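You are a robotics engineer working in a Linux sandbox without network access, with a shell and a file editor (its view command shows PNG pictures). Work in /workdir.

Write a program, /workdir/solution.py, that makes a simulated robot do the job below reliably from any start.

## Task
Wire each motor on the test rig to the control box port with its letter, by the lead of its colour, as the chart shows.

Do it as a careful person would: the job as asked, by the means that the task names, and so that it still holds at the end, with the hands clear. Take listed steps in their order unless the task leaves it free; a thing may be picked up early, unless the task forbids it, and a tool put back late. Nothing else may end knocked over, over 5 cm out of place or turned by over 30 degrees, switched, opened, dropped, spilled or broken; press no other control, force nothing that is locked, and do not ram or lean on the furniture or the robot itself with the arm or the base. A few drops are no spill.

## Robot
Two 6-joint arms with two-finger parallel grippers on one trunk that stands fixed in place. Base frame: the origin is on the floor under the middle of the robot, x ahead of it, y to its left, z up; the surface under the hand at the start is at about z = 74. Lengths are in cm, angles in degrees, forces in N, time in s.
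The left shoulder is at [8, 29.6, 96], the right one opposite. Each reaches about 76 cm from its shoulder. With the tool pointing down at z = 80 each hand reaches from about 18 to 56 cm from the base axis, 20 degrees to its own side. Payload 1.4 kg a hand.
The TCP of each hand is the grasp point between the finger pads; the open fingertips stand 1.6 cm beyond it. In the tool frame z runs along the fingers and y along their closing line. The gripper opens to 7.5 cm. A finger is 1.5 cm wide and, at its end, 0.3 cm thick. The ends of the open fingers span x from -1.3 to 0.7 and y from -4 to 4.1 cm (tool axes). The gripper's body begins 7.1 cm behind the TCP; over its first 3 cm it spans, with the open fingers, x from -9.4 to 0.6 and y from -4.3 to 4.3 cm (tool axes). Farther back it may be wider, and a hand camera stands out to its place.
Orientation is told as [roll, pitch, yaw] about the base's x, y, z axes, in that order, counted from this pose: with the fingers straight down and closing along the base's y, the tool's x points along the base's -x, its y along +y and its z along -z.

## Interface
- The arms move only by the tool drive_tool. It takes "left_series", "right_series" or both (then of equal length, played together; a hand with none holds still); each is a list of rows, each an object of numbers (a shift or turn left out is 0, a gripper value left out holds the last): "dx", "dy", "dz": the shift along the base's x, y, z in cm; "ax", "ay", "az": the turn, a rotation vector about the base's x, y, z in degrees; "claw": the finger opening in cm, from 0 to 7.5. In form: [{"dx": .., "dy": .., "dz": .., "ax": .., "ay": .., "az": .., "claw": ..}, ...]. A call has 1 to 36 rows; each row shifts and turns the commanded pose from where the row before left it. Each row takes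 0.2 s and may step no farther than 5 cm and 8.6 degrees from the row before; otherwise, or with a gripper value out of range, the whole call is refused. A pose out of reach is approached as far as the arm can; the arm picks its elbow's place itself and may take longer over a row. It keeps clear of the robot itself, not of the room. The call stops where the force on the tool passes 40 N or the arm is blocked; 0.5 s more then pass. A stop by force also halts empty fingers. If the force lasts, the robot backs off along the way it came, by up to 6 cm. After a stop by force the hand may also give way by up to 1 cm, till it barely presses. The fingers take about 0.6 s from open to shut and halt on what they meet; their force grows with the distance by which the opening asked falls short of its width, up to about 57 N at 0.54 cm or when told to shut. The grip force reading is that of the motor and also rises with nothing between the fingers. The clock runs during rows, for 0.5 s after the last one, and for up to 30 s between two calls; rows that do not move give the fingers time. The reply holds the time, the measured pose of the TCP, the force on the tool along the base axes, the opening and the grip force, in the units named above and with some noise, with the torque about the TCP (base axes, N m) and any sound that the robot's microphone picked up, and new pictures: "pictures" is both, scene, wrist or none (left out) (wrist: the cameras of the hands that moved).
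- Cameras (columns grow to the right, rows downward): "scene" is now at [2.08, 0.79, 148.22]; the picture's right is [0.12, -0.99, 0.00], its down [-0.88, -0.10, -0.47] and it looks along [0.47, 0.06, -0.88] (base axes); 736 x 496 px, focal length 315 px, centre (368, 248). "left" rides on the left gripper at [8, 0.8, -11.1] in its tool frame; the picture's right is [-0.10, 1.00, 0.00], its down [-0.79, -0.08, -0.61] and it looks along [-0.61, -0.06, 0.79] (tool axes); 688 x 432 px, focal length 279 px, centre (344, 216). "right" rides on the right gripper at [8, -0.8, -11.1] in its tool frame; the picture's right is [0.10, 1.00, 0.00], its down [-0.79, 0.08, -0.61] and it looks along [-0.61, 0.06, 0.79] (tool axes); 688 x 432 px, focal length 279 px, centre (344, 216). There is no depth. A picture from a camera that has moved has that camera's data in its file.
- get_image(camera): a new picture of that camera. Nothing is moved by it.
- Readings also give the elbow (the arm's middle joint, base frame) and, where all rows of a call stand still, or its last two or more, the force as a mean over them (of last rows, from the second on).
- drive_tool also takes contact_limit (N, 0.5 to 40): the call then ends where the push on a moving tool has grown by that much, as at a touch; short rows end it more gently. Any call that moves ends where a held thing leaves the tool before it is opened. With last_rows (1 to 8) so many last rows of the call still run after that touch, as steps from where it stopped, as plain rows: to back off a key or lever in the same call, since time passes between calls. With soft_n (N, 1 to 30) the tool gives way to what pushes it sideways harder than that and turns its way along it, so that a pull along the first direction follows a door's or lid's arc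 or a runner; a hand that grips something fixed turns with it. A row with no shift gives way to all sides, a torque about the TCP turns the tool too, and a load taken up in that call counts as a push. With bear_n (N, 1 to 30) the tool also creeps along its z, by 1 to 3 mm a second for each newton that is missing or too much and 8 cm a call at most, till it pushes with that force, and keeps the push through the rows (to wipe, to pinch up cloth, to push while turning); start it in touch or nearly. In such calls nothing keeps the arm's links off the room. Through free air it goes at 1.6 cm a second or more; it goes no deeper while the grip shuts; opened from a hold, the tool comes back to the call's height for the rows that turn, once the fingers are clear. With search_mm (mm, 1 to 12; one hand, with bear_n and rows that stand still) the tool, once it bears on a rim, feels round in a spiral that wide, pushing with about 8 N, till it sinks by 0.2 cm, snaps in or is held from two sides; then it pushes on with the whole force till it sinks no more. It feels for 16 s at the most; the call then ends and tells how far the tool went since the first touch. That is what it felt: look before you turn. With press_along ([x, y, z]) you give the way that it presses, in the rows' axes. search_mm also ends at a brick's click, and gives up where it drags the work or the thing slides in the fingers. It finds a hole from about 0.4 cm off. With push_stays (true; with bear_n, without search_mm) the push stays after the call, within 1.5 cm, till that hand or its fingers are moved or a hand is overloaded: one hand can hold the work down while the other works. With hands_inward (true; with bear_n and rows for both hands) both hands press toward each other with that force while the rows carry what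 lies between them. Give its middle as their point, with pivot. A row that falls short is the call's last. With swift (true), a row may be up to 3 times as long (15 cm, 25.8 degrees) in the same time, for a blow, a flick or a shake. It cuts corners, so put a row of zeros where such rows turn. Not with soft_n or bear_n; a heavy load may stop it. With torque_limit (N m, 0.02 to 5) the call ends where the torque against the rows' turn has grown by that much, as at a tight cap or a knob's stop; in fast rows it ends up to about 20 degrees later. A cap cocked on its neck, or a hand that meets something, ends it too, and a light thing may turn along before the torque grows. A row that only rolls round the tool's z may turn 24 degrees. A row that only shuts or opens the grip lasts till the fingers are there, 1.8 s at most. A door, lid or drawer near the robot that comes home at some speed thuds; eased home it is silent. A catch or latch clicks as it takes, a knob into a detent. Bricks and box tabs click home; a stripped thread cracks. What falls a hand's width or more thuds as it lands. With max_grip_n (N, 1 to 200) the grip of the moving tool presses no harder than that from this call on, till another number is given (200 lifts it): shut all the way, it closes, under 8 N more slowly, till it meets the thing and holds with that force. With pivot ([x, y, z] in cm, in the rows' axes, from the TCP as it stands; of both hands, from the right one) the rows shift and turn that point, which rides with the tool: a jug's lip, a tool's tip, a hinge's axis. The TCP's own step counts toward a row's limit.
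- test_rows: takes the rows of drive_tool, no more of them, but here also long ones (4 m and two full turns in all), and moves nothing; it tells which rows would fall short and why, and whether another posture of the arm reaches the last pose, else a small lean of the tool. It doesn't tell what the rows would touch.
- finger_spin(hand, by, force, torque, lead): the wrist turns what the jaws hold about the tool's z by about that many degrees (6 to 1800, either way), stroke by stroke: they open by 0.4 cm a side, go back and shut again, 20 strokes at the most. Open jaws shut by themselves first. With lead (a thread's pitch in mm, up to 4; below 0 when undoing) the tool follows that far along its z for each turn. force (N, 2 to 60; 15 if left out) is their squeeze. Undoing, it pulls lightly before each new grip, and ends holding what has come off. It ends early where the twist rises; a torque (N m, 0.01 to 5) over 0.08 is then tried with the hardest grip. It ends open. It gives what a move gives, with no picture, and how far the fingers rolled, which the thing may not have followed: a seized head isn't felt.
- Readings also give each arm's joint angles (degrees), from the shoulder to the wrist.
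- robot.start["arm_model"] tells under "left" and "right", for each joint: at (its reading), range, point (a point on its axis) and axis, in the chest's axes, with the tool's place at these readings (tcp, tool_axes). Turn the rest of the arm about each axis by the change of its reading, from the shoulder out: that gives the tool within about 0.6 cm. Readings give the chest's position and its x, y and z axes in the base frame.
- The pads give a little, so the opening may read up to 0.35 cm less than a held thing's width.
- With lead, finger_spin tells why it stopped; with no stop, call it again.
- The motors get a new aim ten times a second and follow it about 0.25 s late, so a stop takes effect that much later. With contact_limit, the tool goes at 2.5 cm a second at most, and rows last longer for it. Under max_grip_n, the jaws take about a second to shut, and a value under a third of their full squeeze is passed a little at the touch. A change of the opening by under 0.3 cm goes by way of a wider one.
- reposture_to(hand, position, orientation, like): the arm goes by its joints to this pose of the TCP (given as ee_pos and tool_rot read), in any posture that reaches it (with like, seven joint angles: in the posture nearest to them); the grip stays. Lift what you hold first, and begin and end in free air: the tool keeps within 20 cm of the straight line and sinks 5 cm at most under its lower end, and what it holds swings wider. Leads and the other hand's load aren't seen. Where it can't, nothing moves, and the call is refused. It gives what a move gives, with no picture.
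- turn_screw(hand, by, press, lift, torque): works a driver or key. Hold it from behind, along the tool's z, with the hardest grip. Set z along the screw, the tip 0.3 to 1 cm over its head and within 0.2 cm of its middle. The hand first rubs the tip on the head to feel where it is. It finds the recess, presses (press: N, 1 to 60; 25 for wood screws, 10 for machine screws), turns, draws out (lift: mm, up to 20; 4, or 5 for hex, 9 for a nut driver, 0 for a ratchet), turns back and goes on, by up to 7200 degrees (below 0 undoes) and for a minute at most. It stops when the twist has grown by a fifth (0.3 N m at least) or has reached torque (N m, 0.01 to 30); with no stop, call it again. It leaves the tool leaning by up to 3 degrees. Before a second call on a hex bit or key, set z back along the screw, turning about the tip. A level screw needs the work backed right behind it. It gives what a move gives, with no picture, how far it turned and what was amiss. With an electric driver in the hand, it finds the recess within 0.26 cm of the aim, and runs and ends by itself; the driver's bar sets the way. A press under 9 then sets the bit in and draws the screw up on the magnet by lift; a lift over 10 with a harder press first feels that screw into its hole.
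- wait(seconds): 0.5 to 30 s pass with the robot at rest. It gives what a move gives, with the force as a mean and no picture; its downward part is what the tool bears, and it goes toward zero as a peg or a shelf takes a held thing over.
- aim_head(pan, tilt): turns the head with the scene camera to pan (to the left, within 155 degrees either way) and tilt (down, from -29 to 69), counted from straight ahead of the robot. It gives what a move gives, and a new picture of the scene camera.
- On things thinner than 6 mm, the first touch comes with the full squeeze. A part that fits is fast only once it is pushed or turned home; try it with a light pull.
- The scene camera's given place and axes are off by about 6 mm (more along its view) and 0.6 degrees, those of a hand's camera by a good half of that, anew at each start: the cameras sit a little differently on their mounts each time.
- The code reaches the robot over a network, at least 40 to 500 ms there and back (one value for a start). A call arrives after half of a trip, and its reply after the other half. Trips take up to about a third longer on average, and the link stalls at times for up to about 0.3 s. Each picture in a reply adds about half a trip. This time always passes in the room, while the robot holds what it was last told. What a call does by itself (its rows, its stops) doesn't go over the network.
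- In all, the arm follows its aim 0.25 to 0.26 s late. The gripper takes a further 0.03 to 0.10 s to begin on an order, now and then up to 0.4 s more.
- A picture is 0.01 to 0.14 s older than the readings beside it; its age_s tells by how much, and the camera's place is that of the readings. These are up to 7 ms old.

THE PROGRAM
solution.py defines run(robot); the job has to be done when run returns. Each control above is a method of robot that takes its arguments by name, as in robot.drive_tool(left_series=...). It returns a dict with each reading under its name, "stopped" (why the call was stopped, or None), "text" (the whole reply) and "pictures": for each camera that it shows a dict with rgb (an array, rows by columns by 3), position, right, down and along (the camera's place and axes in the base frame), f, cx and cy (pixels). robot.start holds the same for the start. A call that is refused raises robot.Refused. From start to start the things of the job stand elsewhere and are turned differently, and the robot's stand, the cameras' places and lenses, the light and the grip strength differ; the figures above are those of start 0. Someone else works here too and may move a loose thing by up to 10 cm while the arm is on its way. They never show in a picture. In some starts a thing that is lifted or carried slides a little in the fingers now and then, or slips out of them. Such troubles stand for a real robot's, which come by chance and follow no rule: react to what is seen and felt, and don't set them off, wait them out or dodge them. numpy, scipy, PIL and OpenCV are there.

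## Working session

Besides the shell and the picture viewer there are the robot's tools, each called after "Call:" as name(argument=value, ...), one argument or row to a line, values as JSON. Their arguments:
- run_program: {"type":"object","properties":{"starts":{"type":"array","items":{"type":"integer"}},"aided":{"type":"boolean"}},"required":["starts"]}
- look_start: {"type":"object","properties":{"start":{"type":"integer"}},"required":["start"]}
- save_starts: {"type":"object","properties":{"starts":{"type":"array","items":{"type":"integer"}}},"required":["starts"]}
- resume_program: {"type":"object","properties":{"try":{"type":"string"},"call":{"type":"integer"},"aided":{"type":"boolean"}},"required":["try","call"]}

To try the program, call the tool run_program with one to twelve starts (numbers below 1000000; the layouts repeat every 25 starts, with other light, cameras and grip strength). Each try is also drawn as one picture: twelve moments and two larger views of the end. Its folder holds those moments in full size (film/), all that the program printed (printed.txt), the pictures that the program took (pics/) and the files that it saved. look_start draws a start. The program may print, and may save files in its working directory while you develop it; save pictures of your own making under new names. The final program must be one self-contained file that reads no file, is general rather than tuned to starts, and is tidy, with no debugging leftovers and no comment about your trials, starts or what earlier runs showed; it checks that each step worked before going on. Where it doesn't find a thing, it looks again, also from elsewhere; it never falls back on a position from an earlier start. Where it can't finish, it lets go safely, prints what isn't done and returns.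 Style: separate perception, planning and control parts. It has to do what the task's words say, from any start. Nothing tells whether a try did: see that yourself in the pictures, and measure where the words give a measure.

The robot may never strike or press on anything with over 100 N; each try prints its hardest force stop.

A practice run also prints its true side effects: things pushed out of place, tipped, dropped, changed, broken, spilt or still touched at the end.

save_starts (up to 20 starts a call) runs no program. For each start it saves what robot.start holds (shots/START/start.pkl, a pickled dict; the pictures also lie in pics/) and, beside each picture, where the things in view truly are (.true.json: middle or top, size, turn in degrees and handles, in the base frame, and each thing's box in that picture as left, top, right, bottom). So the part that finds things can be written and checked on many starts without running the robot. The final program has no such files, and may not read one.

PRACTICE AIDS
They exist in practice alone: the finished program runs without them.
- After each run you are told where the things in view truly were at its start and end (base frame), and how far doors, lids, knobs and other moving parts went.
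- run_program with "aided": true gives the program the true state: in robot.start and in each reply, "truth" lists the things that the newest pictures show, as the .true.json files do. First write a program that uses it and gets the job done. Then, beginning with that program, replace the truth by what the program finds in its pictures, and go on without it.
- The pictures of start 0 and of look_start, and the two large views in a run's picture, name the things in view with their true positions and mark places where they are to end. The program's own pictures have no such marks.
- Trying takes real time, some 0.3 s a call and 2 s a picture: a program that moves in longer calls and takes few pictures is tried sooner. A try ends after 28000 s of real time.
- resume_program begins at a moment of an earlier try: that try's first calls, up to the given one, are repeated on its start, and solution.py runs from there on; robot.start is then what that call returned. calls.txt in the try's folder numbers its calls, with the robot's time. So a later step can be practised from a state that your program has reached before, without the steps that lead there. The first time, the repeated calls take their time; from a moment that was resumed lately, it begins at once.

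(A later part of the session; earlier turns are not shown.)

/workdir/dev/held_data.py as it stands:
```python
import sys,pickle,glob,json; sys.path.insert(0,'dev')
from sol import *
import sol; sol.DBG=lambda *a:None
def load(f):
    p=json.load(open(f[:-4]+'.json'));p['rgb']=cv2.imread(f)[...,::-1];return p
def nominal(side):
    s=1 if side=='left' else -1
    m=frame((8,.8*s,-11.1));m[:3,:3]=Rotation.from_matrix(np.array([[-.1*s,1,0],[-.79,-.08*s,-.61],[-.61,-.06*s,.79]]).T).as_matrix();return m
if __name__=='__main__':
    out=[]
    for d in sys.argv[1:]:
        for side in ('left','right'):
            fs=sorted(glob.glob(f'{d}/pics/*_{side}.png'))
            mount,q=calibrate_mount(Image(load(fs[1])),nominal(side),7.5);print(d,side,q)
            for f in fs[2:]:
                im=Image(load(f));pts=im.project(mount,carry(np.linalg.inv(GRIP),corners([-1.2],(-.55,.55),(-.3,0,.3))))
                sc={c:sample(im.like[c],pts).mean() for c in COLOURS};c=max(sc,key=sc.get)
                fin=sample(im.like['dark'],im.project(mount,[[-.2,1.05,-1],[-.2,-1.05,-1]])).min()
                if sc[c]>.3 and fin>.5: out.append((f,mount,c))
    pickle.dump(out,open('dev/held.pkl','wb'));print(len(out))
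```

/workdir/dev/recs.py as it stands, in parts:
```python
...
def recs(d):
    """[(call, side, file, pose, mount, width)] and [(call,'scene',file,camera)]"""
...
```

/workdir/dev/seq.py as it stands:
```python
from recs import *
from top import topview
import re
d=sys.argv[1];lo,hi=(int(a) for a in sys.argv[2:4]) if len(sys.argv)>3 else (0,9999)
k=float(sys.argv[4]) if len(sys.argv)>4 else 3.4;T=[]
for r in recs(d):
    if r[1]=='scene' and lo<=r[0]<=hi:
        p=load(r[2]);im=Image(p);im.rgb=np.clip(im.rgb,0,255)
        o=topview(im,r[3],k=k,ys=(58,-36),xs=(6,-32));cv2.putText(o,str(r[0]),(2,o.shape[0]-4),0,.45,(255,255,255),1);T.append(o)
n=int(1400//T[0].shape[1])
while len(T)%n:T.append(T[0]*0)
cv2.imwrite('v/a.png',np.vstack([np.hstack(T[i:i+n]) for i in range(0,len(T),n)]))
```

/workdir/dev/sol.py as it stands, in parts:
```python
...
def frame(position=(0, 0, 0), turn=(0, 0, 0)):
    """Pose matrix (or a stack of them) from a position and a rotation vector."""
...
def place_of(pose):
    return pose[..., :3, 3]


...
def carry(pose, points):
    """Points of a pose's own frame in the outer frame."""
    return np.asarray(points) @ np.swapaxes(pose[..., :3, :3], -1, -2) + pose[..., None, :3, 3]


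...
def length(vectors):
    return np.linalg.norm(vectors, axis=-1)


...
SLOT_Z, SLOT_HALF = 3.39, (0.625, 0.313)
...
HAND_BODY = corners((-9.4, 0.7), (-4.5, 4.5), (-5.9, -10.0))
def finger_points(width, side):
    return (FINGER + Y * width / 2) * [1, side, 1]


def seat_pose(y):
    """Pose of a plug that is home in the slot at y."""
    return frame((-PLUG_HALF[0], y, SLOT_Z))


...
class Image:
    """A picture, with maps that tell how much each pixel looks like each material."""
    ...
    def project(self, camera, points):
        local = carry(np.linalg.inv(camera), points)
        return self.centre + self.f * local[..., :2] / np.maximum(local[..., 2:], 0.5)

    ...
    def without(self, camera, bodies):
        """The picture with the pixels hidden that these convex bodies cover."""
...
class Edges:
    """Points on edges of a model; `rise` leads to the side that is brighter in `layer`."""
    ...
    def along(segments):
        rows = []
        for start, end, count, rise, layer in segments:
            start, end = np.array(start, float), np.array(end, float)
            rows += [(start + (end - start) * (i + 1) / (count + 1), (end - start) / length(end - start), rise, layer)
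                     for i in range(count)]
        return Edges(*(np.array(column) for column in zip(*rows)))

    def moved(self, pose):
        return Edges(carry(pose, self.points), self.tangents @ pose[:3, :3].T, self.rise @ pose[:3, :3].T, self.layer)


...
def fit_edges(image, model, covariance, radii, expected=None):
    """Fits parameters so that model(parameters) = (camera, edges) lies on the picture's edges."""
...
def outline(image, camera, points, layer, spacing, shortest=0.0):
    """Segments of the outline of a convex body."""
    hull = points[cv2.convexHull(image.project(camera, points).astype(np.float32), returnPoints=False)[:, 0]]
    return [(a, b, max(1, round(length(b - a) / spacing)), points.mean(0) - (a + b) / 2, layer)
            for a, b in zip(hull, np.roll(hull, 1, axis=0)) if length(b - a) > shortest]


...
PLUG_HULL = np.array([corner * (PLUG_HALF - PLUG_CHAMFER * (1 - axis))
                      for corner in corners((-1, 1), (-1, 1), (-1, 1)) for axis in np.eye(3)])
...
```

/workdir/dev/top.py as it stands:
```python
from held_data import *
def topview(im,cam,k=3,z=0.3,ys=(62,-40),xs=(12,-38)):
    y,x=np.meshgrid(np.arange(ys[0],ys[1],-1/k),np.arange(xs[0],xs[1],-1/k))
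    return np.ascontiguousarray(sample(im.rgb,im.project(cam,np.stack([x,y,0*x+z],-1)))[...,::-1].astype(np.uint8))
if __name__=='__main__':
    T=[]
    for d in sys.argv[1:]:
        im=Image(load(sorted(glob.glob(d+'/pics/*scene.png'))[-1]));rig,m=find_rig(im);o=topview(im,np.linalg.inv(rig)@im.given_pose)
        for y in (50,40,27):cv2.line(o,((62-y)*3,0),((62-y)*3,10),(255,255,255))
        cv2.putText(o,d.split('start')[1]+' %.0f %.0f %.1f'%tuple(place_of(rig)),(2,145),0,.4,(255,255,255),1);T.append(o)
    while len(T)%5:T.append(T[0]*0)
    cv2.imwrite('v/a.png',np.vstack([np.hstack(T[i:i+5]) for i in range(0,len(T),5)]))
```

Call:
run_program(
  starts=[1,3,8,16],
)

```text
start 1: the program ran to its end; ended at 561 s after 258 calls; force stops 0; side effects: none; picture: runs/017_start1/film.png
truly, at the start (base frame, cm): blue motor lead middle [31.1, 21.7, 74.3]; blue plug middle [40.5, 28.6, 74.6], turned -69.0 degrees; blue plug middle [42.7, 23.0, 74.6], turned -69.0 degrees; yellow motor lead middle [25.2, 4.6, 74.3]; yellow plug middle [36.0, 9.0, 74.6], turned -83.0 degrees; yellow plug middle [36.7, 3.0, 74.6], turned -83.0 degrees; green motor lead middle [28.4, -5.3, 74.3]; green plug middle [39.5, -1.7, 74.6], turned -87.0 degrees; green plug middle [39.8, -7.7, 74.6], turned -87.0 degrees; red motor lead middle [31.5, -17.6, 74.3]; red plug middle [42.5, -13.7, 74.6], turned -85.0 degrees; red plug middle [43.0, -19.7, 74.6], turned -85.0 degrees; wiring chart middle [66.9, -1.1, 83.8], turned -94.0 degrees
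truly, at the end (base frame, cm): blue motor lead middle [36.2, -10.0, 76.2]; blue plug middle [46.2, 0.8, 77.5], turned -89.0 degrees; blue plug middle [46.2, -21.0, 77.4], turned -90.0 degrees; yellow motor lead middle [35.1, -8.0, 75.7]; yellow plug middle [46.2, -3.6, 77.4], turned -90.0 degrees; yellow plug middle [46.2, -12.5, 77.4], turned -91.0 degrees; green motor lead middle [36.3, 16.6, 75.7]; green plug middle [46.2, 27.0, 77.4], turned -90.0 degrees; green plug middle [46.1, 5.4, 77.5], turned -96.0 degrees; red motor lead middle [35.1, 13.8, 75.8]; red plug middle [46.2, 18.5, 77.4], turned -90.0 degrees; red plug middle [46.2, 9.6, 77.4], turned -90.0 degrees
All four motors are wired.

start 3: the program ran to its end; ended at 578 s after 246 calls; force stops 0; side effects: none; picture: runs/017_start3/film.png
truly, at the start (base frame, cm): blue motor lead middle [35.8, 33.2, 74.3]; blue plug middle [46.7, 37.4, 74.6], turned -84.0 degrees; blue plug middle [47.4, 31.5, 74.6], turned -84.0 degrees; yellow motor lead middle [32.0, 15.1, 74.3]; yellow plug middle [43.6, 13.7, 74.6], turned -112.0 degrees; yellow plug middle [41.3, 8.1, 74.6], turned -112.0 degrees; green motor lead middle [36.0, -3.8, 74.4]; green plug middle [46.8, 0.9, 74.6], turned -82.0 degrees; green plug middle [47.6, -5.1, 74.6], turned -82.0 degrees; red motor lead middle [26.0, -7.3, 74.3]; red plug middle [37.4, -4.8, 74.6], turned -93.0 degrees; red plug middle [37.1, -10.8, 74.6], turned -93.0 degrees
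truly, at the end (base frame, cm): blue motor lead middle [41.2, -5.1, 76.2]; blue plug middle [51.2, 5.8, 77.5], turned -89.0 degrees; blue plug middle [51.2, -16.0, 77.4], turned -90.0 degrees; yellow motor lead middle [40.1, -3.0, 75.8]; yellow plug middle [51.2, 1.4, 77.4], turned -90.0 degrees; yellow plug middle [51.2, -7.5, 77.4], turned -90.0 degrees; green motor lead middle [41.3, 21.1, 75.7]; green plug middle [51.2, 32.0, 77.4], turned -90.0 degrees; green plug middle [51.2, 10.2, 77.4], turned -90.0 degrees; red motor lead middle [40.1, 18.8, 75.8]; red plug middle [51.2, 23.4, 77.4], turned -89.0 degrees; red plug middle [51.2, 14.6, 77.4], turned -90.0 degrees
All four motors are wired.

start 8: the program ran to its end; ended at 617 s after 254 calls; force stops 0; side effects: none; picture: runs/017_start8/film.png
truly, at the start (base frame, cm): blue motor lead middle [36.6, 17.6, 74.4]; blue plug middle [43.9, 26.9, 74.6], turned -53.0 degrees; blue plug middle [47.2, 21.9, 74.6], turned -52.0 degrees; yellow motor lead middle [30.0, 17.3, 74.4]; yellow plug middle [41.2, 13.8, 74.6], turned -121.0 degrees; yellow plug middle [37.9, 8.9, 74.7], turned -124.0 degrees; green motor lead middle [35.5, 8.3, 74.4]; green plug middle [47.1, 6.7, 74.6], turned -111.0 degrees; green plug middle [44.8, 1.1, 74.6], turned -114.0 degrees; red motor lead middle [31.0, -14.4, 74.3]; red plug middle [42.1, -10.9, 74.6], turned -88.0 degrees; red plug middle [42.4, -16.9, 74.6], turned -88.0 degrees; wiring chart middle [69.9, 3.7, 83.8], turned -90.0 degrees
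truly, at the end (base frame, cm): blue motor lead middle [41.2, -9.9, 76.0]; blue plug middle [51.2, 0.8, 77.4], turned -90.0 degrees; blue plug middle [51.2, -21.0, 77.4], turned -90.0 degrees; yellow motor lead middle [40.2, -8.4, 75.6]; yellow plug middle [51.2, -3.6, 77.4], turned -90.0 degrees; yellow plug middle [51.2, -12.5, 77.4], turned -90.0 degrees; green motor lead middle [41.4, 16.0, 75.8]; green plug middle [51.2, 5.2, 77.4], turned 89.0 degrees; green plug middle [51.2, 27.0, 77.4], turned 91.0 degrees; red motor lead middle [40.1, 13.9, 75.8]; red plug middle [51.2, 18.5, 77.4], turned -90.0 degrees; red plug middle [51.2, 9.6, 77.4], turned -90.0 degrees
Trying anew: the yellow plug can't be reached this way.
All four motors are wired.

start 16: the program ran to its end; ended at 609 s after 270 calls; force stops 0; side effects: none; picture: runs/017_start16/film.png
truly, at the start (base frame, cm): blue motor lead middle [34.0, 16.3, 74.4]; blue plug middle [45.8, 18.0, 74.6], turned -89.0 degrees; blue plug middle [44.7, 15.1, 74.6], turned -80.0 degrees; yellow motor lead middle [38.1, 15.1, 74.6]; yellow plug middle [45.9, 7.6, 74.7], turned 58.0 degrees; yellow plug middle [39.1, 4.5, 74.6], turned -6.0 degrees; green motor lead middle [35.1, -7.3, 74.3]; green plug middle [46.4, -4.3, 74.6], turned -90.0 degrees; green plug middle [46.4, -10.3, 74.6], turned -90.0 degrees; red motor lead middle [35.1, -17.1, 74.3]; red plug middle [46.1, -21.0, 74.6], turned -125.0 degrees; red plug middle [42.7, -26.0, 74.6], turned -125.0 degrees
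truly, at the end (base frame, cm): blue motor lead middle [41.2, -19.9, 76.3]; blue plug middle [51.2, -9.2, 77.4], turned -90.0 degrees; blue plug middle [51.2, -31.0, 77.4], turned -91.0 degrees; yellow motor lead middle [40.2, -18.6, 76.0]; yellow plug middle [51.2, -22.5, 77.4], turned 90.0 degrees; yellow plug middle [51.2, -13.6, 77.4], turned 90.0 degrees; green motor lead middle [41.3, 6.1, 75.7]; green plug middle [51.2, 17.0, 77.4], turned -90.0 degrees; green plug middle [51.2, -4.8, 77.4], turned -90.0 degrees; red motor lead middle [40.1, 3.9, 75.8]; red plug middle [51.2, 8.5, 77.4], turned -90.0 degrees; red plug middle [51.2, -0.4, 77.4], turned -90.0 degrees
All four motors are wired.
```

```bash
cd /workdir && python dev/lg.py runs/017_start1 runs/017_start3 runs/017_start8 runs/017_start16
```

```text
== runs/017_start1

#8 bL (-7,26,20)>(-7,42,0)
#15 bL (-5,20,-29)>(-10,36,0)
#22 yL (-12,6,8)>(-10,20,0)
#29 yL (-11,0,-28)>(-7,14,0)
#36 yL (-10,20,16)>(-7,32,0)
#43 yL (-7,14,-28)>(-10,26,0)
#51 gL (-8,-5,3)>(-10,9,0)
#58 gL (-8,-10,-26)>slot1 | al-0.06,0.06,0.01 h0.26,-0.03,-2 T0.15,-0.01,-0.03 P7:0.37,-0.11,-0.01 P15:0.89,-0.19,-0. SNAP
#72 gL (-8,11,25)>slot0 | al0.07,-0.,-0.03 h-0.25,0.01,-0 T0.07,-0.09,0.01 P7:0.4,0.01,-0. P15:0.89,-0.13,0.04 SNAP
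#84 rR (-5,-17,5)>(-7,-2,0)
#91 rR (-5,-22,-30)>(-7,-8,0)
#99 rL (-7,-2,12)>slot0 | al0.12,0.03,-0.03 h-0.06,0.,-1 T0.2,-0.08,0.02 P7:0.41,-0.16,0.04 P15:0.85,-0.17,0.03 SNAP
#111 rL (-7,-7,-48)>slot1 | al-0.,0.11,-0.05 h-0.13,0.04,-2 T0.19,0.07,0.1 P7:0.35,-0.07,0.1 P15:0.91,0.05,0.11 SNAP
#128 yL (-10,26,1)>(-10,12,0)
#135 yL (-8,31,26)>(-7,20,25)
#142 yL (-10,12,-14)>(-10,-3,0)
#149 yL (-8,19,28)>(-7,2,-25) lag [0.65 -1.01 1.2 0.32 -2.05 -0.1] [] call 156
#157 yR (-10,-3,-27)>slot1 | al-0.02,-0.05,-0.02 h-0.03,-0.13,-1 T0.2,0.,-0.01 P7:0.49,0.17,0.03 P15:0.96,0.16,-0. SNAP
#174 yL (-6,1,32)>slot0 | al0.1,0.04,-0.05 h0.2,0.04,-1 T0.1,-0.02,0.03 P7:0.39,-0.04,0.03 P15:0.77,-0.12,0.01 SNAP
#186 bL (-10,36,3)>(-7,20,25)
#193 bL (-9,40,50)>(-10,26,25)
#200 bL (-7,19,9)>(-10,3,-25)
#207 bL (-10,25,30)>(-7,10,0)
#214 bL (-10,4,-25)>(-7,-10,0)
#221 bL (-7,11,15)>slot0 | al0.07,0.01,0. h0.43,-0.12,2 T0.21,0.06,-0.01 P7:0.32,-0.21,0.03 P15:0.25,0.23,-0.04 | al0.03,0.02,-0.02 h0.43,-0.12,3 T0.39,-0.03,-0.07 P7:0.79,-0.25,-0.03 P15:1.29,-0.22,-0.1 SNAP
#242 bR (-7,-11,-9)>slot1 | al-0.,0.04,-0.01 h0.02,-0.05,-2 T0.05,-0.05,-0.18 P7:0.44,0.12,0.04 P15:0.93,0.18,0.1 SNAP lag [1.03 0.08 -0.33 0.46 -1.7 -0.04] [] call 257 
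 end: r11 g11 b11 y11 call 258
== runs/017_start3

#8 bL (-6,29,7)>(-7,40,0)
#15 bL (-5,24,-20)>(-13,34,0)
#22 yL (-9,6,-21)>(-10,18,0)
#31 yL (-11,0,-26)>(-7,12,0)
#38 yL (-10,18,7)>(-7,30,0)
#45 yL (-7,12,-27)>(-13,24,0)
#52 gL (-5,-13,8)>LIFT(5)
#62 gL (-7,5,10)>slot1 | al-0.01,-0.,0. h-0.08,0.,-2 T0.12,0.05,0.01 P7:0.42,-0.01,0.03 P15:0.83,-0.19,0.05 SNAP
#75 gL (-14,15,49)>slot0 | al-0.07,0.01,-0.04 h-0.14,-0.03,-1 T0.18,-0.07,0.02 P7:0.47,-0.06,0.04 P15:0.95,-0.01,0.04 SNAP
#88 rL (-15,-13,-3)>(-13,-2,0) lag [0.22 1.06 1.09 1.83 0.1 -0.09] [] call 96
#97 rL (-15,-19,-28)>(-7,-8,0)
#104 rL (-12,-1,9)>slot0 | al-0.06,0.03,0.01 h0.14,-0.08,-4 T0.12,-0.08,-0.03 P7:0.55,-0.04,0.04 P15:1.01,-0.01,0.03 SNAP
#118 rL (-8,-7,-51)>slot1 | al0.12,0.01,0.04 h-0.14,-0.01,-2 T0.2,-0.11,0.03 P7:0.34,-0.,0.02 P15:0.86,-0.18,0.01 SNAP
#130 yL (-13,24,-1)>(-10,12,0)
#137 yL (-9,29,21)>(-7,20,25)
#144 yL (-10,12,-11)>(-10,-3,0)
#151 yL (-8,19,27)>(-13,3,-25)
#158 yR (-11,-2,-15)>slot1 | al0.04,-0.,0.05 h0.25,-0.08,-2 T0.21,0.13,-0.03 P7:0.48,0.25,-0.01 P15:1.03,0.13,0.02 SNAP
#170 yL (-11,3,50)>slot0 | al-0.03,0.01,-0.02 h-0.23,0.01,-4 T0.11,-0.08,0.12 P7:0.36,-0.06,0.14 P15:0.76,-0.12,0.13 SNAP
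#185 bL (-13,34,-1)>(-7,20,25)
#192 bL (-10,39,43)>(-13,26,0)
#199 bL (-7,19,4)>(-13,3,0)
#206 bL (-12,26,38)>(-7,10,0)
#213 bL (-13,3,-32)>(-7,-10,0)
#220 bL (-7,10,15)>slot0 | al-0.04,-0.03,-0.02 h0.25,-0.11,1 T0.13,0.01,-0.05 P7:0.72,-0.,0.02 P15:1.14,-0.13,0.02 SNAP
#232 bR (-7,-11,-10)>slot1 | al0.04,0.06,-0.01 h0.12,-0.02,-1 T-0.02,-0.13,-0.29 P7:0.24,0.09,0.04 P15:0.91,0.17,0.07 SNAP 
 end: r11 g11 b11 y11 call 246
== runs/017_start8

#8 bL (-9,24,36)>LIFT(45)
#18 yL (-10,12,-60)>(-10,30,0)
#27 gL (-13,10,-61)>LIFT(1)
#37 yL (-11,18,65)>LIFT(31) SETBACK the yellow plug can't be reached this way call 38
     before: r00(-10,-14,3)(-10,-20,0) g00(-11,15,57)(-6,2,-21) b00(-7,46,-12)(-12,37,-18) y00(-11,18,65)(-13,17,102) call 37
#41 yL (-11,18,65) sk-12>LIFT(31) lag [0.7 -0.58 1.33 -1.52 -0.25 -1.4] [] call 48
#55 gL (-14,16,40)>LIFT(5)
#65 gL (-7,5,29)>slot1 | al-0.04,0.03,0.14 h-0.01,0.03,-1 T0.01,0.09,0.01 P7:0.24,-0.06,0.02 P15:0.77,-0.14,0.04 SNAP
#80 gL (-15,14,43)>slot0 | al0.02,0.02,-0.01 h0.05,0.05,-0 T0.14,-0.03,0.02 P7:0.3,-0.16,0.02 P15:0.89,-0.19,0.05 SNAP
#97 rL (-10,-14,2)>(-10,-2,0)
#104 rR (-10,-20,-25)>(-7,-8,0) lag [0.34 -0.95 0.4 -1.78 0.3 0.15] [] call 110
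#111 rL (-10,-1,18)>slot0 | al0.08,0.01,-0.01 h0.23,0.04,-2 T0.19,-0.03,0.03 P7:0.46,-0.04,0.07 P15:0.9,-0.17,0.02 SNAP
#123 rL (-7,-7,-49)>slot1 | al0.01,0.01,-0.02 h0.05,0.07,-1 T0.07,-0.02,0.02 P7:0.39,-0.06,0.05 P15:0.82,-0.14,0.03 SNAP
#135 yL (-7,31,-1)>LIFT(-11)
#145 yR (-7,-11,3)>slot1 | al-0.,0.02,-0.04 h0.1,-0.,-3 T0.16,0.06,0.11 P7:0.44,0.1,0.13 P15:0.89,0.03,0.11 SNAP
#159 yR (-14,-2,53)>slot0 | al0.12,0.01,0.06 h-0.12,-0.02,-2 T0.16,0.08,0.08 P7:0.4,0.09,0.08 P15:0.86,0.11,0.1 SNAP
#171 bL (-7,46,-10)>(-7,42,0)
#178 bL (-12,37,-16)>(-7,21,25)
#185 bL (-8,42,38)>(-13,26,0)
#192 bL (-8,20,9)>(-13,3,0)
#199 bL (-13,26,31)>(-7,10,0)
#206 bL (-13,3,-13)>(-7,-10,0)
#213 bL (-7,11,7)>slot0 | al0.01,-0.01,0.07 h0.38,-0.04,2 T0.21,-0.03,0.08 P7:0.11,0.1,-0.18 | al-0.07,-0.04,0.02 h0.39,-0.04,2 T0.3,0.06,-0.28 P7:0.71,-0.03,-0.17 P15:1.22,-0.2,-0.12 SNAP
#237 bR (-7,-11,1)>slot1 | al0.14,0.06,0.2 h0.2,-0.04,0 T0.03,-0.,-0.19 P7:0.53,0.07,0.04 P15:0.99,0.12,0.05 SNAP 
 end: r11 g11 b11 y11 call 254
== runs/017_start16

#8 bL (-7,25,0)>LIFT(47)
#18 yL (-7,14,-33)>LIFT(23)
#29 yL (-7,23,25)>(-10,26,0)
#36 gL (-6,3,-2)>(-10,9,0)
#43 gR (-6,-3,-4)>slot1 | al-0.04,0.01,0.02 h-0.05,-0.01,-0 T0.17,-0.04,-0. P7:0.4,0.18,0.06 P15:0.84,0.2,0.03 SNAP
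#56 gL (-8,11,25)>slot0 | al-0.06,0.,-0.01 h0.17,0.05,-1 T0.14,-0.02,0.01 P7:0.39,-0.2,0. P15:0.89,-0.18,0.03 SNAP
#69 rR (-6,-14,-35)>(-10,-2,0)
#76 rR (-10,-19,-35)>(-7,-8,0) lag [0.14 -0.97 0.53 -1.88 -0.08 -0.58] [] call 82
#83 rL (-10,-2,13)>slot0 | al-0.02,-0.02,0.05 h-0.,0.06,-1 T0.06,0.04,-0.24 P7:0.08,-0.03,0.04 | al-0.01,0.02,-0.03 h0.01,0.07,-1 T0.16,-0.03,0. P7:0.4,-0.04,-0. P15:0.8,-0.1,-0.02 SNAP
#108 rL (-7,-7,-50)>slot1 | al0.1,0.01,0.04 h-0.17,0.03,-1 T0.12,0.01,0.02 P7:0.43,-0.09,0. P15:0.82,-0.15,0.04 SNAP
#120 yL (-10,26,31)>(-10,12,0)
#127 yL (-15,32,44)>(-7,20,25)
#134 yR (-10,12,6)>(-7,-3,0)
#141 yL (-7,19,27)>(-13,2,0)
#148 yR (-9,-2,10)>slot1 | al-0.05,0.02,0.02 h0.13,0.03,-4 T0.15,-0.02,0.08 P7:0.47,0.02,0.1 P15:0.89,0.04,0.09 SNAP
#163 yR (-12,3,48)>slot0 | al0.01,-0.,0.06 h-0.04,0.03,-2 T0.17,0.07,0.09 P7:0.52,0.02,0.09 P15:0.84,0.24,0.07 SNAP
#180 bL (-9,40,-16)>(-7,30,0)
#188 bL (-7,47,21)>(-10,36,0)
#195 bL (-7,30,-2)>(-7,20,25)
#202 bL (-10,36,33)>(-13,26,0) lag [-0.02 0.98 0.21 1.71 0.34 0.71] [] call 208
#209 bL (-13,26,7)>(-13,26,0)
#218 bL (-7,20,9)>(-13,3,-25) lag [0.72 0.31 0.63 0.89 0.08 0.41] [] call 224
#225 bL (-12,26,23)>(-7,10,0)
#232 bR (-13,3,-26)>(-7,-10,0)
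#239 bR (-7,11,17)>slot0 | al0.01,0.02,0.03 h0.35,-0.09,2 T0.24,0.01,-0.07 P7:0.5,0.,-0.07 P15:1.23,0.27,-0.04 SNAP
#254 bR (-7,-11,-5)>slot1 | al0.01,-0.04,-0. h-0.09,0.03,-1 T0.16,-0.1,0.01 P7:0.41,0.02,0.02 P15:0.87,0.06,0.05 SNAP 
 end: r11 g11 b11 y11 call 270
```

View /workdir/runs/017_start1/film.png

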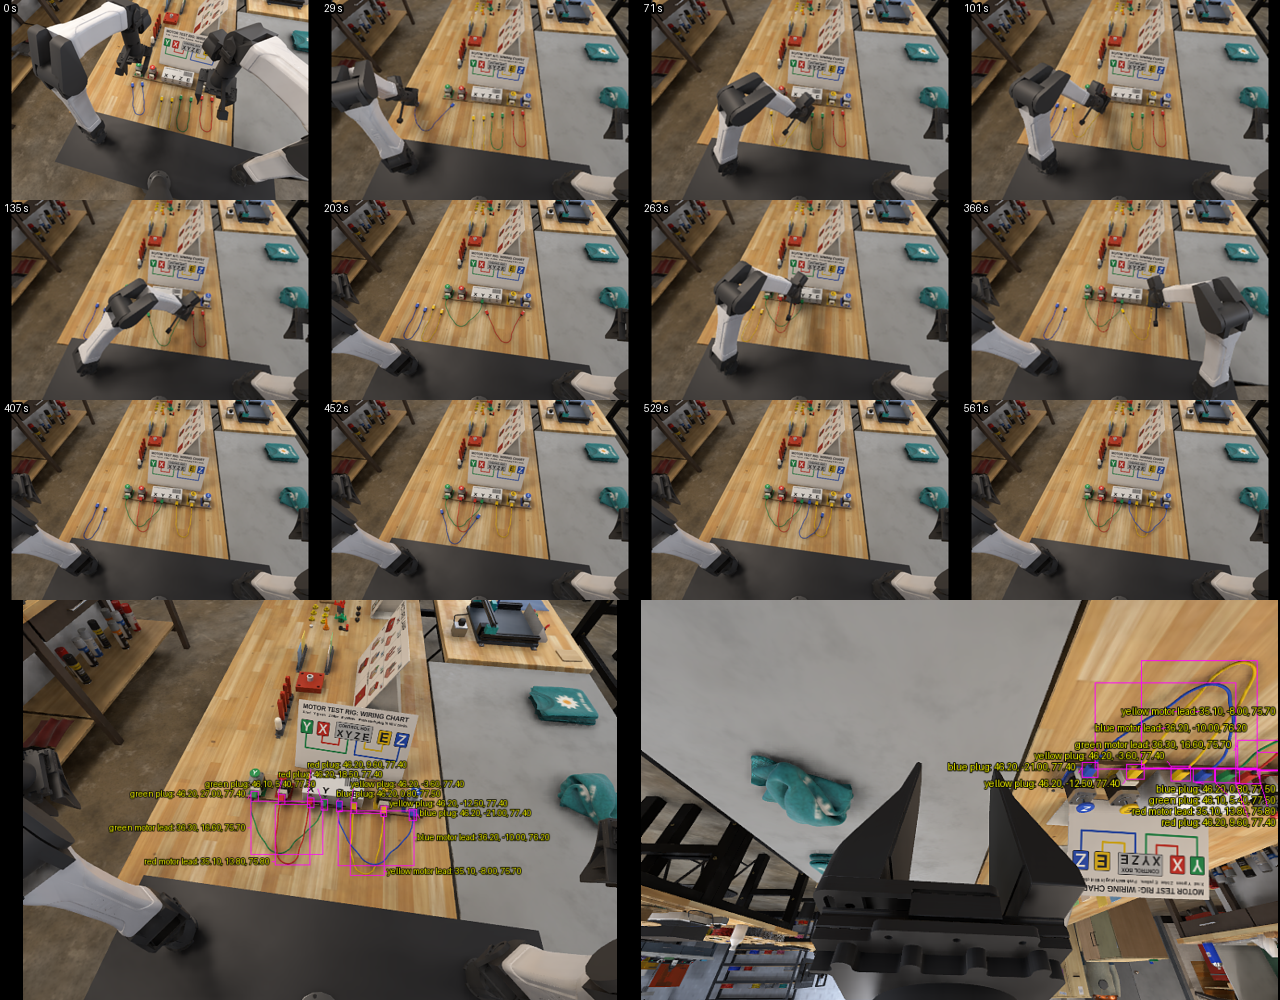

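```bash
cd /workdir && cat dev/recs.py && ls runs/017_start1/pics | tr '\n' ' ' | head -c 3000; echo; sed -n 55,75p runs/017_start1/calls.txt | cut -c1-220
```

```text
from held_data import *
def recs(d):
    """[(call, side, file, pose, mount, width)] and [(call,'scene',file,camera)]"""
    R=[]
    with open(d+'/rec.pkl','rb') as f:
        while True:
            try:R.append(pickle.load(f))
            except EOFError:break
    out=[]
    sc=sorted(glob.glob(d+'/pics/*_scene.png'))
    S=[r for r in R if r[1]=='scene']
    # the rig's pose from the first survey
    fs=sc[len(sc)-len(S):]
    rig=Image(load(fs[0])).given_pose@np.linalg.inv(S[0][2]) if S else None
    out+=[(r[0],'scene',f,r[2]) for r,f in zip(S,fs)]
    for side in('left','right'):
        fs=sorted(glob.glob(f'{d}/pics/*_{side}.png'))[1:];i=0
        pos=np.array([json.load(open(f[:-4]+'.json'))['position'] for f in fs])
        H=[r for r in R if r[1]==side]
        for k,r in enumerate(H):
            c=place_of(rig@r[2]@r[3])
            while len(fs)-i>len(H)-k and length(pos[i]-c)>3.5:i+=1
            out.append((r[0],side,fs[i],*r[2:]));i+=1
    return sorted(out,key=lambda r:r[0])
def overlay(im,cam,edges,k=2,radius=1.5):
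    found,n,sound,inv=find_edges(im,cam,edges,radius);p=im.project(cam,edges.points)
    o=cv2.resize(np.clip(im.rgb,0,255).astype(np.uint8)[...,::-1],None,fx=k,fy=k,interpolation=cv2.INTER_CUBIC)
    e=abs(((p-found)*n).sum(1))
    for q,s,v,ee in zip(p,sound,inv,e):
        if v: cv2.circle(o,tuple(np.round(q*k).astype(int)),1,(0,255,0) if s and ee<.8 else (0,255,255) if s else (0,0,255),-1)
    return o[::-1,::-1]
000_left.json 000_left.png 000_right.json 000_right.png 000_scene.json 000_scene.png 003_scene.json 003_scene.png 004_left.json 004_left.png 007_right.json 007_right.png 010_scene.json 010_scene.png 011_left.json 011_left.png 019_scene.json 019_scene.png 020_left.json 020_left.png 028_scene.json 028_scene.png 029_left.json 029_left.png 037_scene.json 037_scene.png 038_left.json 038_left.png 046_scene.json 046_scene.png 047_left.json 047_left.png 055_scene.json 055_scene.png 056_left.json 056_left.png 065_scene.json 065_scene.png 066_left.json 066_left.png 074_scene.json 074_scene.png 075_left.json 075_left.png 078_left.json 078_left.png 079_left.json 079_left.png 080_left.json 080_left.png 091_scene.json 091_scene.png 092_left.json 092_left.png 094_left.json 094_left.png 095_left.json 095_left.png 097_left.json 097_left.png 105_scene.json 105_scene.png 106_right.json 106_right.png 113_scene.json 113_scene.png 114_right.json 114_right.png 122_scene.json 122_scene.png 123_left.json 123_left.png 125_left.json 125_left.png 126_left.json 126_left.png 128_left.json 128_left.png 136_scene.json 136_scene.png 137_left.json 137_left.png 139_left.json 139_left.png 140_left.json 140_left.png 141_left.json 141_left.png 155_scene.json 155_scene.png 156_left.json 156_left.png 163_scene.json 163_scene.png 164_left.json 164_left.png 170_scene.json 170_scene.png 171_left.json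 171_left.png 177_scene.json 177_scene.png 178_left.json 178_left.png 185_scene.json 185_scene.png 186_right.json 186_right.png 190_right.json 190_right.png 191_right.json 191_right.png 192_right.json 192_right.png 203_scene.json 203_scene.png 204_left.json 204_left.png 206_left.json 206_left.png 207_left.json 207_left.png 208_left.json 208_left.png 216_scene.json 216_scene.png 217_left.json 217_left.png 223_scene.json 223_scene.png 224_left.json 224_left.png 230_scene.json 230_scene.png 231_left.json 231_left.png 237_scene.json 237_scene.png 238_left.json 238_left.png 244_scene.json 244_scene.png 245_left.json 245_left.png 251_scene.json 251_scene.png 252_left.json 252_left.png 254_left.json 254_left.png 255_left.json 255_left.png 256_left.json 256_left.png 265_left.json 265_left.png 266_left.json 266_left.png 273_scene.json 273_scene.png 274_right.json 274_right.png 276_right.json 276_right.png 277_right.json 277_right.png 278_right.json 278_right.png 290_scene.json 290_scene.png 
55 123.2 s drive_tool
56 124.2 s drive_tool
57 128.0 s drive_tool
58 128.0 s get_image
59 133.0 s drive_tool
60 134.8 s drive_tool
61 136.0 s drive_tool
62 139.7 s drive_tool
63 141.0 s drive_tool
64 142.1 s drive_tool
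65 143.0 s drive_tool
66 144.4 s drive_tool
67 145.4 s drive_tool
68 148.4 s drive_tool
69 153.1 s drive_tool
70 154.1 s drive_tool
71 158.3 s drive_tool
72 158.3 s get_image
73 162.4 s drive_tool
74 164.5 s drive_tool
75 165.4 s drive_tool
```

```bash
cd /workdir/dev && cat > t17.py <<'E'
from recs import *
d=sys.argv[1];y=float(sys.argv[2]);lo=int(sys.argv[3]);T=[]
for r in recs(d):
    if r[1]=='scene' or r[0]<lo: continue
    im=Image(load(r[2]));cam=r[3]@r[4]
    c=im.project(cam,[(-1,y,SLOT_Z)])[0];s=im.f/length(place_of(cam)-(-1,y,SLOT_Z))
    if not(20<c[0]<668 and 10<c[1]<420) or s<11: continue
    k=200/(7*s)
    M=np.array([[k,0,100-k*(c[0]-.5)],[0,k,100-k*(c[1]-.5)]])
    o=cv2.warpAffine(np.clip(im.rgb,0,255).astype(np.uint8)[...,::-1],M,(200,200),flags=cv2.INTER_CUBIC)
    h=cv2.convexHull(((im.project(cam,carry(seat_pose(y),PLUG_HULL))-c)*k+100).astype(np.float32))
    for p in h[:,0]: cv2.circle(o,tuple(np.round(p).astype(int)),1,(255,0,255),-1)
    o=np.ascontiguousarray(o[::-1,::-1]);cv2.putText(o,str(r[0])+r[1][0],(2,14),0,.5,(255,255,255),1);T.append(o)
while len(T)%7:T.append(T[0]*0)
cv2.imwrite('../v/a.png',np.vstack([np.hstack(T[i:i+7]) for i in range(0,len(T),7)]))
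E
python t17.py ../runs/017_start1 2.2 70
```

```text
(no output)
```

View /workdir/v/a.png

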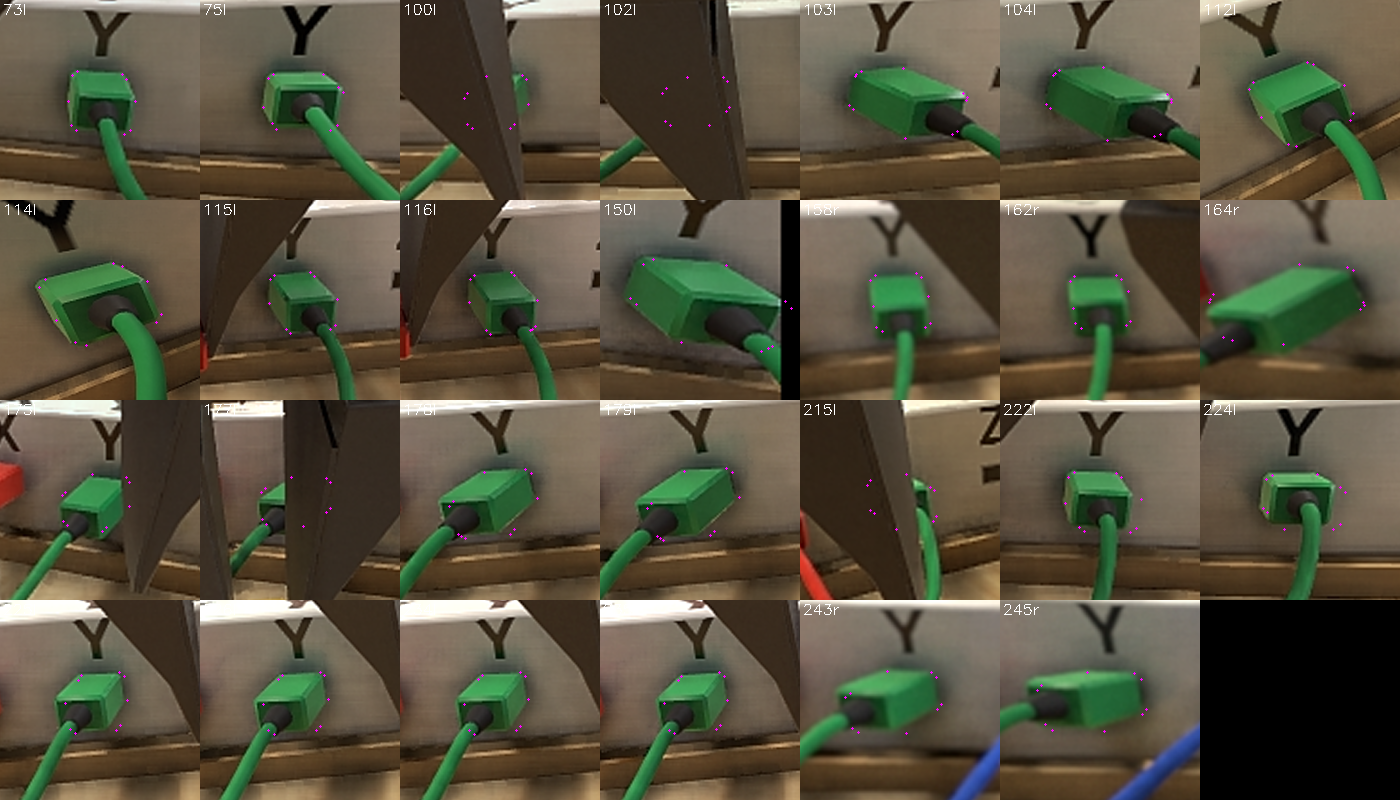

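```bash
cd /workdir/dev && sed -i 's/or s<11/or s<float(sys.argv[5])/; s/r\[0\]<lo:/not lo<=r[0]<=int(sys.argv[4]):/' t17.py && python t17.py ../runs/017_start1 2.2 110 160 5 && cp ../v/a.png ../v/b.png && sed -i 's#v/a.png#/workdir/v/a.png#' seq.py && python seq.py ../runs/017_start1 110 160 5; grep -n -A14 "call 116" ../runs/017_start1/log.txt | cut -c1-200; sed -n 112,130p ../runs/017_start1/calls.txt | tr '\n' ';'
```

```text
142:look left [-3.52  6.48  4.84] [-0.03 -0.05 -0.01 -0.   -0.05  0.  ] 224 270 call 116
143-held [ 0.01 -0.    0.03  0.05  0.15 -0.05] [-0.01 -0.    0.01  0.03 -0.28 -0.02] 3.9 18 24
144-aligned [-0.    0.11 -0.05] held [-0.13  0.    0.04  0.01 -2.2  -0.  ]
145-touch [0.19 0.07 0.1 ]
146-push 7 [ 0.35 -0.07  0.1 ] None [1.1, 0.2, 0.2]
147-push 15 [0.91 0.05 0.11] snap [4.8, -4.5, 0.0]
148-survey r11 g11 b00(-8,42,4)(-10,36,3) y00(-8,31,1)(-10,26,1) call 128
149-plan layers ['g<r']
150-plan yellow None 7.33
151-MOVE yellow left usual [-10.09  25.66] 1 0 -> [-10.  12.] 0 slot None
152-look left [-12.5   25.08   5.09] [ 0.15 -0.1   0.08 -0.22  0.13  0.18] 136 166 call 129
153-plug [-9.68 25.4   0.6 ] 1 False [ 0.41 -0.25  0.    0.    0.   -0.33]
154-down [-0.17 -0.13 -0.12]
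155-width 1.48
156-survey r11 g11 b00(-8,42,4)(-10,36,3) y00(-8,31,26)(-10,12,-16) call 135
112 254.3 s drive_tool;113 256.2 s drive_tool;114 257.1 s drive_tool;115 261.1 s drive_tool;116 262.4 s drive_tool;117 263.4 s drive_tool;118 264.4 s drive_tool;119 265.4 s drive_tool;120 266.3 s drive_tool;121 267.9 s drive_tool;122 268.9 s drive_tool;123 269.9 s drive_tool;124 272.9 s drive_tool;125 278.0 s drive_tool;126 279.0 s drive_tool;127 283.0 s drive_tool;128 283.0 s get_image;129 286.5 s drive_tool;130 288.6 s drive_tool;
```

View /workdir/v/b.png

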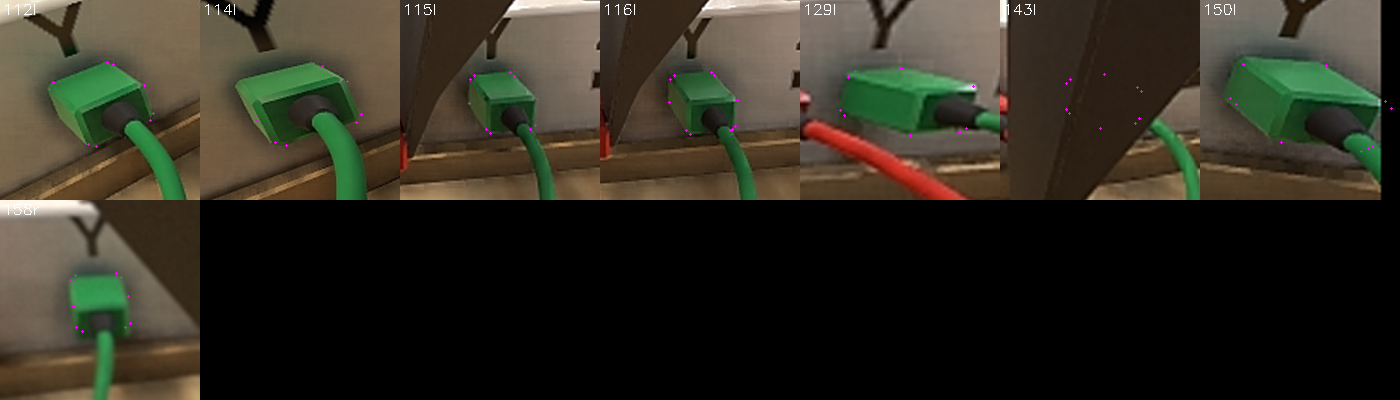

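View /workdir/v/a.png

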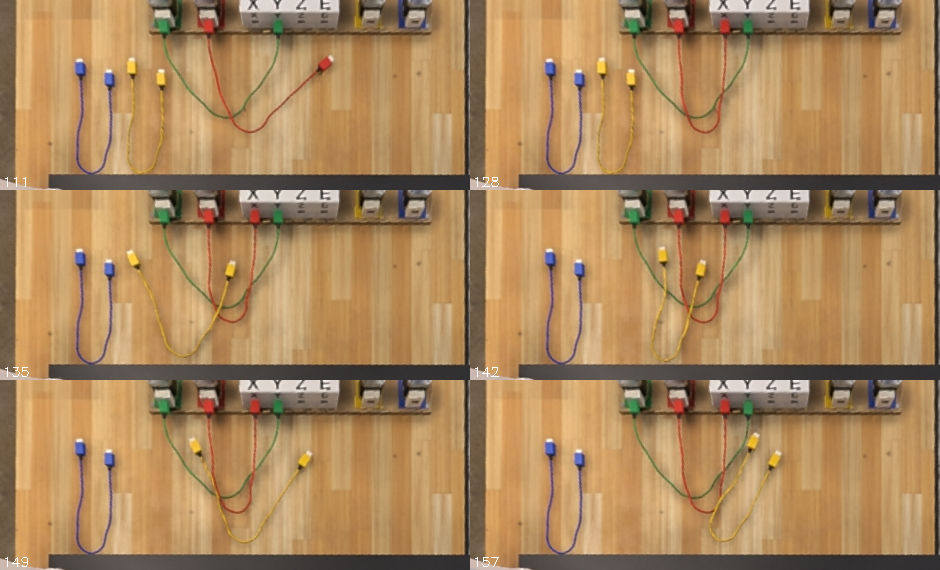

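```bash
cd /workdir/dev && cat > t18.py <<'E'
from recs import *
import re
SL={'green':(24,2.2),'red':(15.5,6.6),'yellow':(-6.6,-15.5),'blue':(-2.2,-24)}
def seat_fit(image,camera,colour,y):
    mouth=frame((0.3,y,SLOT_Z));plug=np.linalg.inv(mouth)@seat_pose(y)
    local=np.linalg.inv(mouth)@camera
    edges=Edges.along(outline(image,local,carry(plug,PLUG_HULL),colour,0.15,0.5))
    fit=fit_edges(image,lambda s:(local,edges.moved(frame(s[:3],s[3:]))),np.diag([.2,.05,.05,3,6,6])**2,(5,4,3,2,1.5))
    rear=carry(frame(fit.step[:3],fit.step[3:]),[(-2.7,0,0)])[0]-(-2.7,0,0)
    return rear,fit,len(edges.points)
if __name__=='__main__':
  for d in sys.argv[1:]:
    state={}
    for l in open(d+'/log.txt'):
        if l.startswith('survey'): state[int(l.split()[-1])]=dict(re.findall(r' ([rgby])([01][01])',l))
    out={}
    for r in recs(d):
        if r[1]=='scene' or r[0]<10: continue
        st=state[max(k for k in state if k<=r[0])]
        im=Image(load(r[2]));cam=r[3]@r[4]
        im=im.without(r[4],[finger_points(r[5]+.12,s) for s in(1,-1)]+[HAND_BODY])
        for c,ys in SL.items():
            for i,y in enumerate(ys):
                if st[c[0]][i]=='0': continue
                p=im.project(cam,[(-1,y,SLOT_Z)])[0];s=im.f/length(place_of(cam)-(-1,y,SLOT_Z))
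                if not(40<p[0]<648 and 20<p[1]<410) or s<12 or abs(cam[1,3]-y)>9: continue
                rear,fit,n=seat_fit(im,cam,c,y)
                if fit.visible>.9*n: out.setdefault((c,y),[]).append(f"{r[0]}{r[1][0]}({rear[0]:.2f},{rear[1]:.2f},{rear[2]:.2f};{fit.matched/n:.1f})")
    print(d)
    for k,v in out.items(): print(' ',k,*v[:12] if k[1]!=2.2 or 'start1' not in d else v)
E
python t18.py ../runs/017_start1 ../runs/017_start8
```

```text
../runs/017_start1
  ('green', 2.2) 73l(-0.02,0.03,0.03;0.9) 75l(-0.19,0.07,0.10;1.0) 112l(0.00,0.04,0.02;0.9) 114l(-0.07,0.08,0.05;0.8) 115l(-0.07,0.05,0.05;0.8) 116l(0.05,-0.01,-0.01;0.7) 162r(0.01,0.06,-0.33;0.9) 178l(-0.13,0.28,0.20;0.9) 179l(-0.13,0.27,0.20;0.9) 222l(0.08,0.25,0.10;0.8) 224l(0.02,0.31,0.16;0.7) 225l(-0.24,0.31,0.20;0.9) 226l(-0.25,0.26,0.20;0.9) 234l(-0.24,0.24,0.20;0.9) 235l(-0.25,0.23,0.18;1.0)
  ('green', 24) 103l(-0.04,0.01,0.01;0.8) 104l(-0.01,0.01,-0.00;0.9) 136l(0.10,-0.09,-0.10;0.9)
  ('red', 15.5) 115l(0.00,-0.00,0.02;0.8) 116l(-0.02,-0.03,0.06;0.9)
  ('red', 6.6) 150l(0.10,0.10,-0.01;0.8) 162r(-0.28,0.03,0.12;0.9) 225l(-0.07,0.03,0.03;0.9) 226l(-0.05,-0.03,0.02;0.9) 234l(-0.07,-0.06,0.03;0.9) 235l(-0.01,-0.04,-0.00;0.9)
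  ('yellow', -6.6) 225l(-0.09,0.07,0.05;0.9) 226l(-0.09,0.06,0.06;0.9) 234l(-0.10,0.02,0.08;0.9) 235l(-0.12,0.01,0.07;0.9)
  ('blue', -2.2) 245r(0.04,0.06,0.15;1.0)
../runs/017_start8
  ('green', 24) 115l(-0.04,-0.04,-0.01;0.8) 116l(-0.03,-0.04,-0.01;0.8)
  ('green', 2.2) 124l(-0.00,0.04,0.01;0.9) 126l(-0.04,0.06,0.01;0.9) 128l(0.01,0.02,-0.02;0.8) 214l(0.01,-0.00,-0.02;0.9) 216l(0.02,0.04,-0.01;1.0) 217l(-0.08,0.08,0.02;1.0) 218l(-0.08,0.02,0.03;0.9) 227l(-0.11,0.02,0.03;0.9) 228l(-0.10,0.02,-0.00;0.9)
  ('red', 15.5) 127l(-0.05,-0.06,0.08;0.9) 128l(-0.05,-0.06,0.09;0.9)
  ('yellow', -15.5) 163r(-0.04,0.05,0.10;0.9) 164r(-0.00,0.00,0.04;0.9)
  ('red', 6.6) 217l(-0.06,0.02,0.04;1.0) 218l(0.03,-0.01,0.01;0.9) 227l(-0.02,-0.02,-0.01;1.0) 228l(0.02,-0.01,-0.03;0.9)
  ('yellow', -6.6) 218l(-0.04,0.03,0.05;1.0) 227l(-0.01,0.03,0.02;0.9) 228l(0.05,0.00,-0.01;0.9)
```

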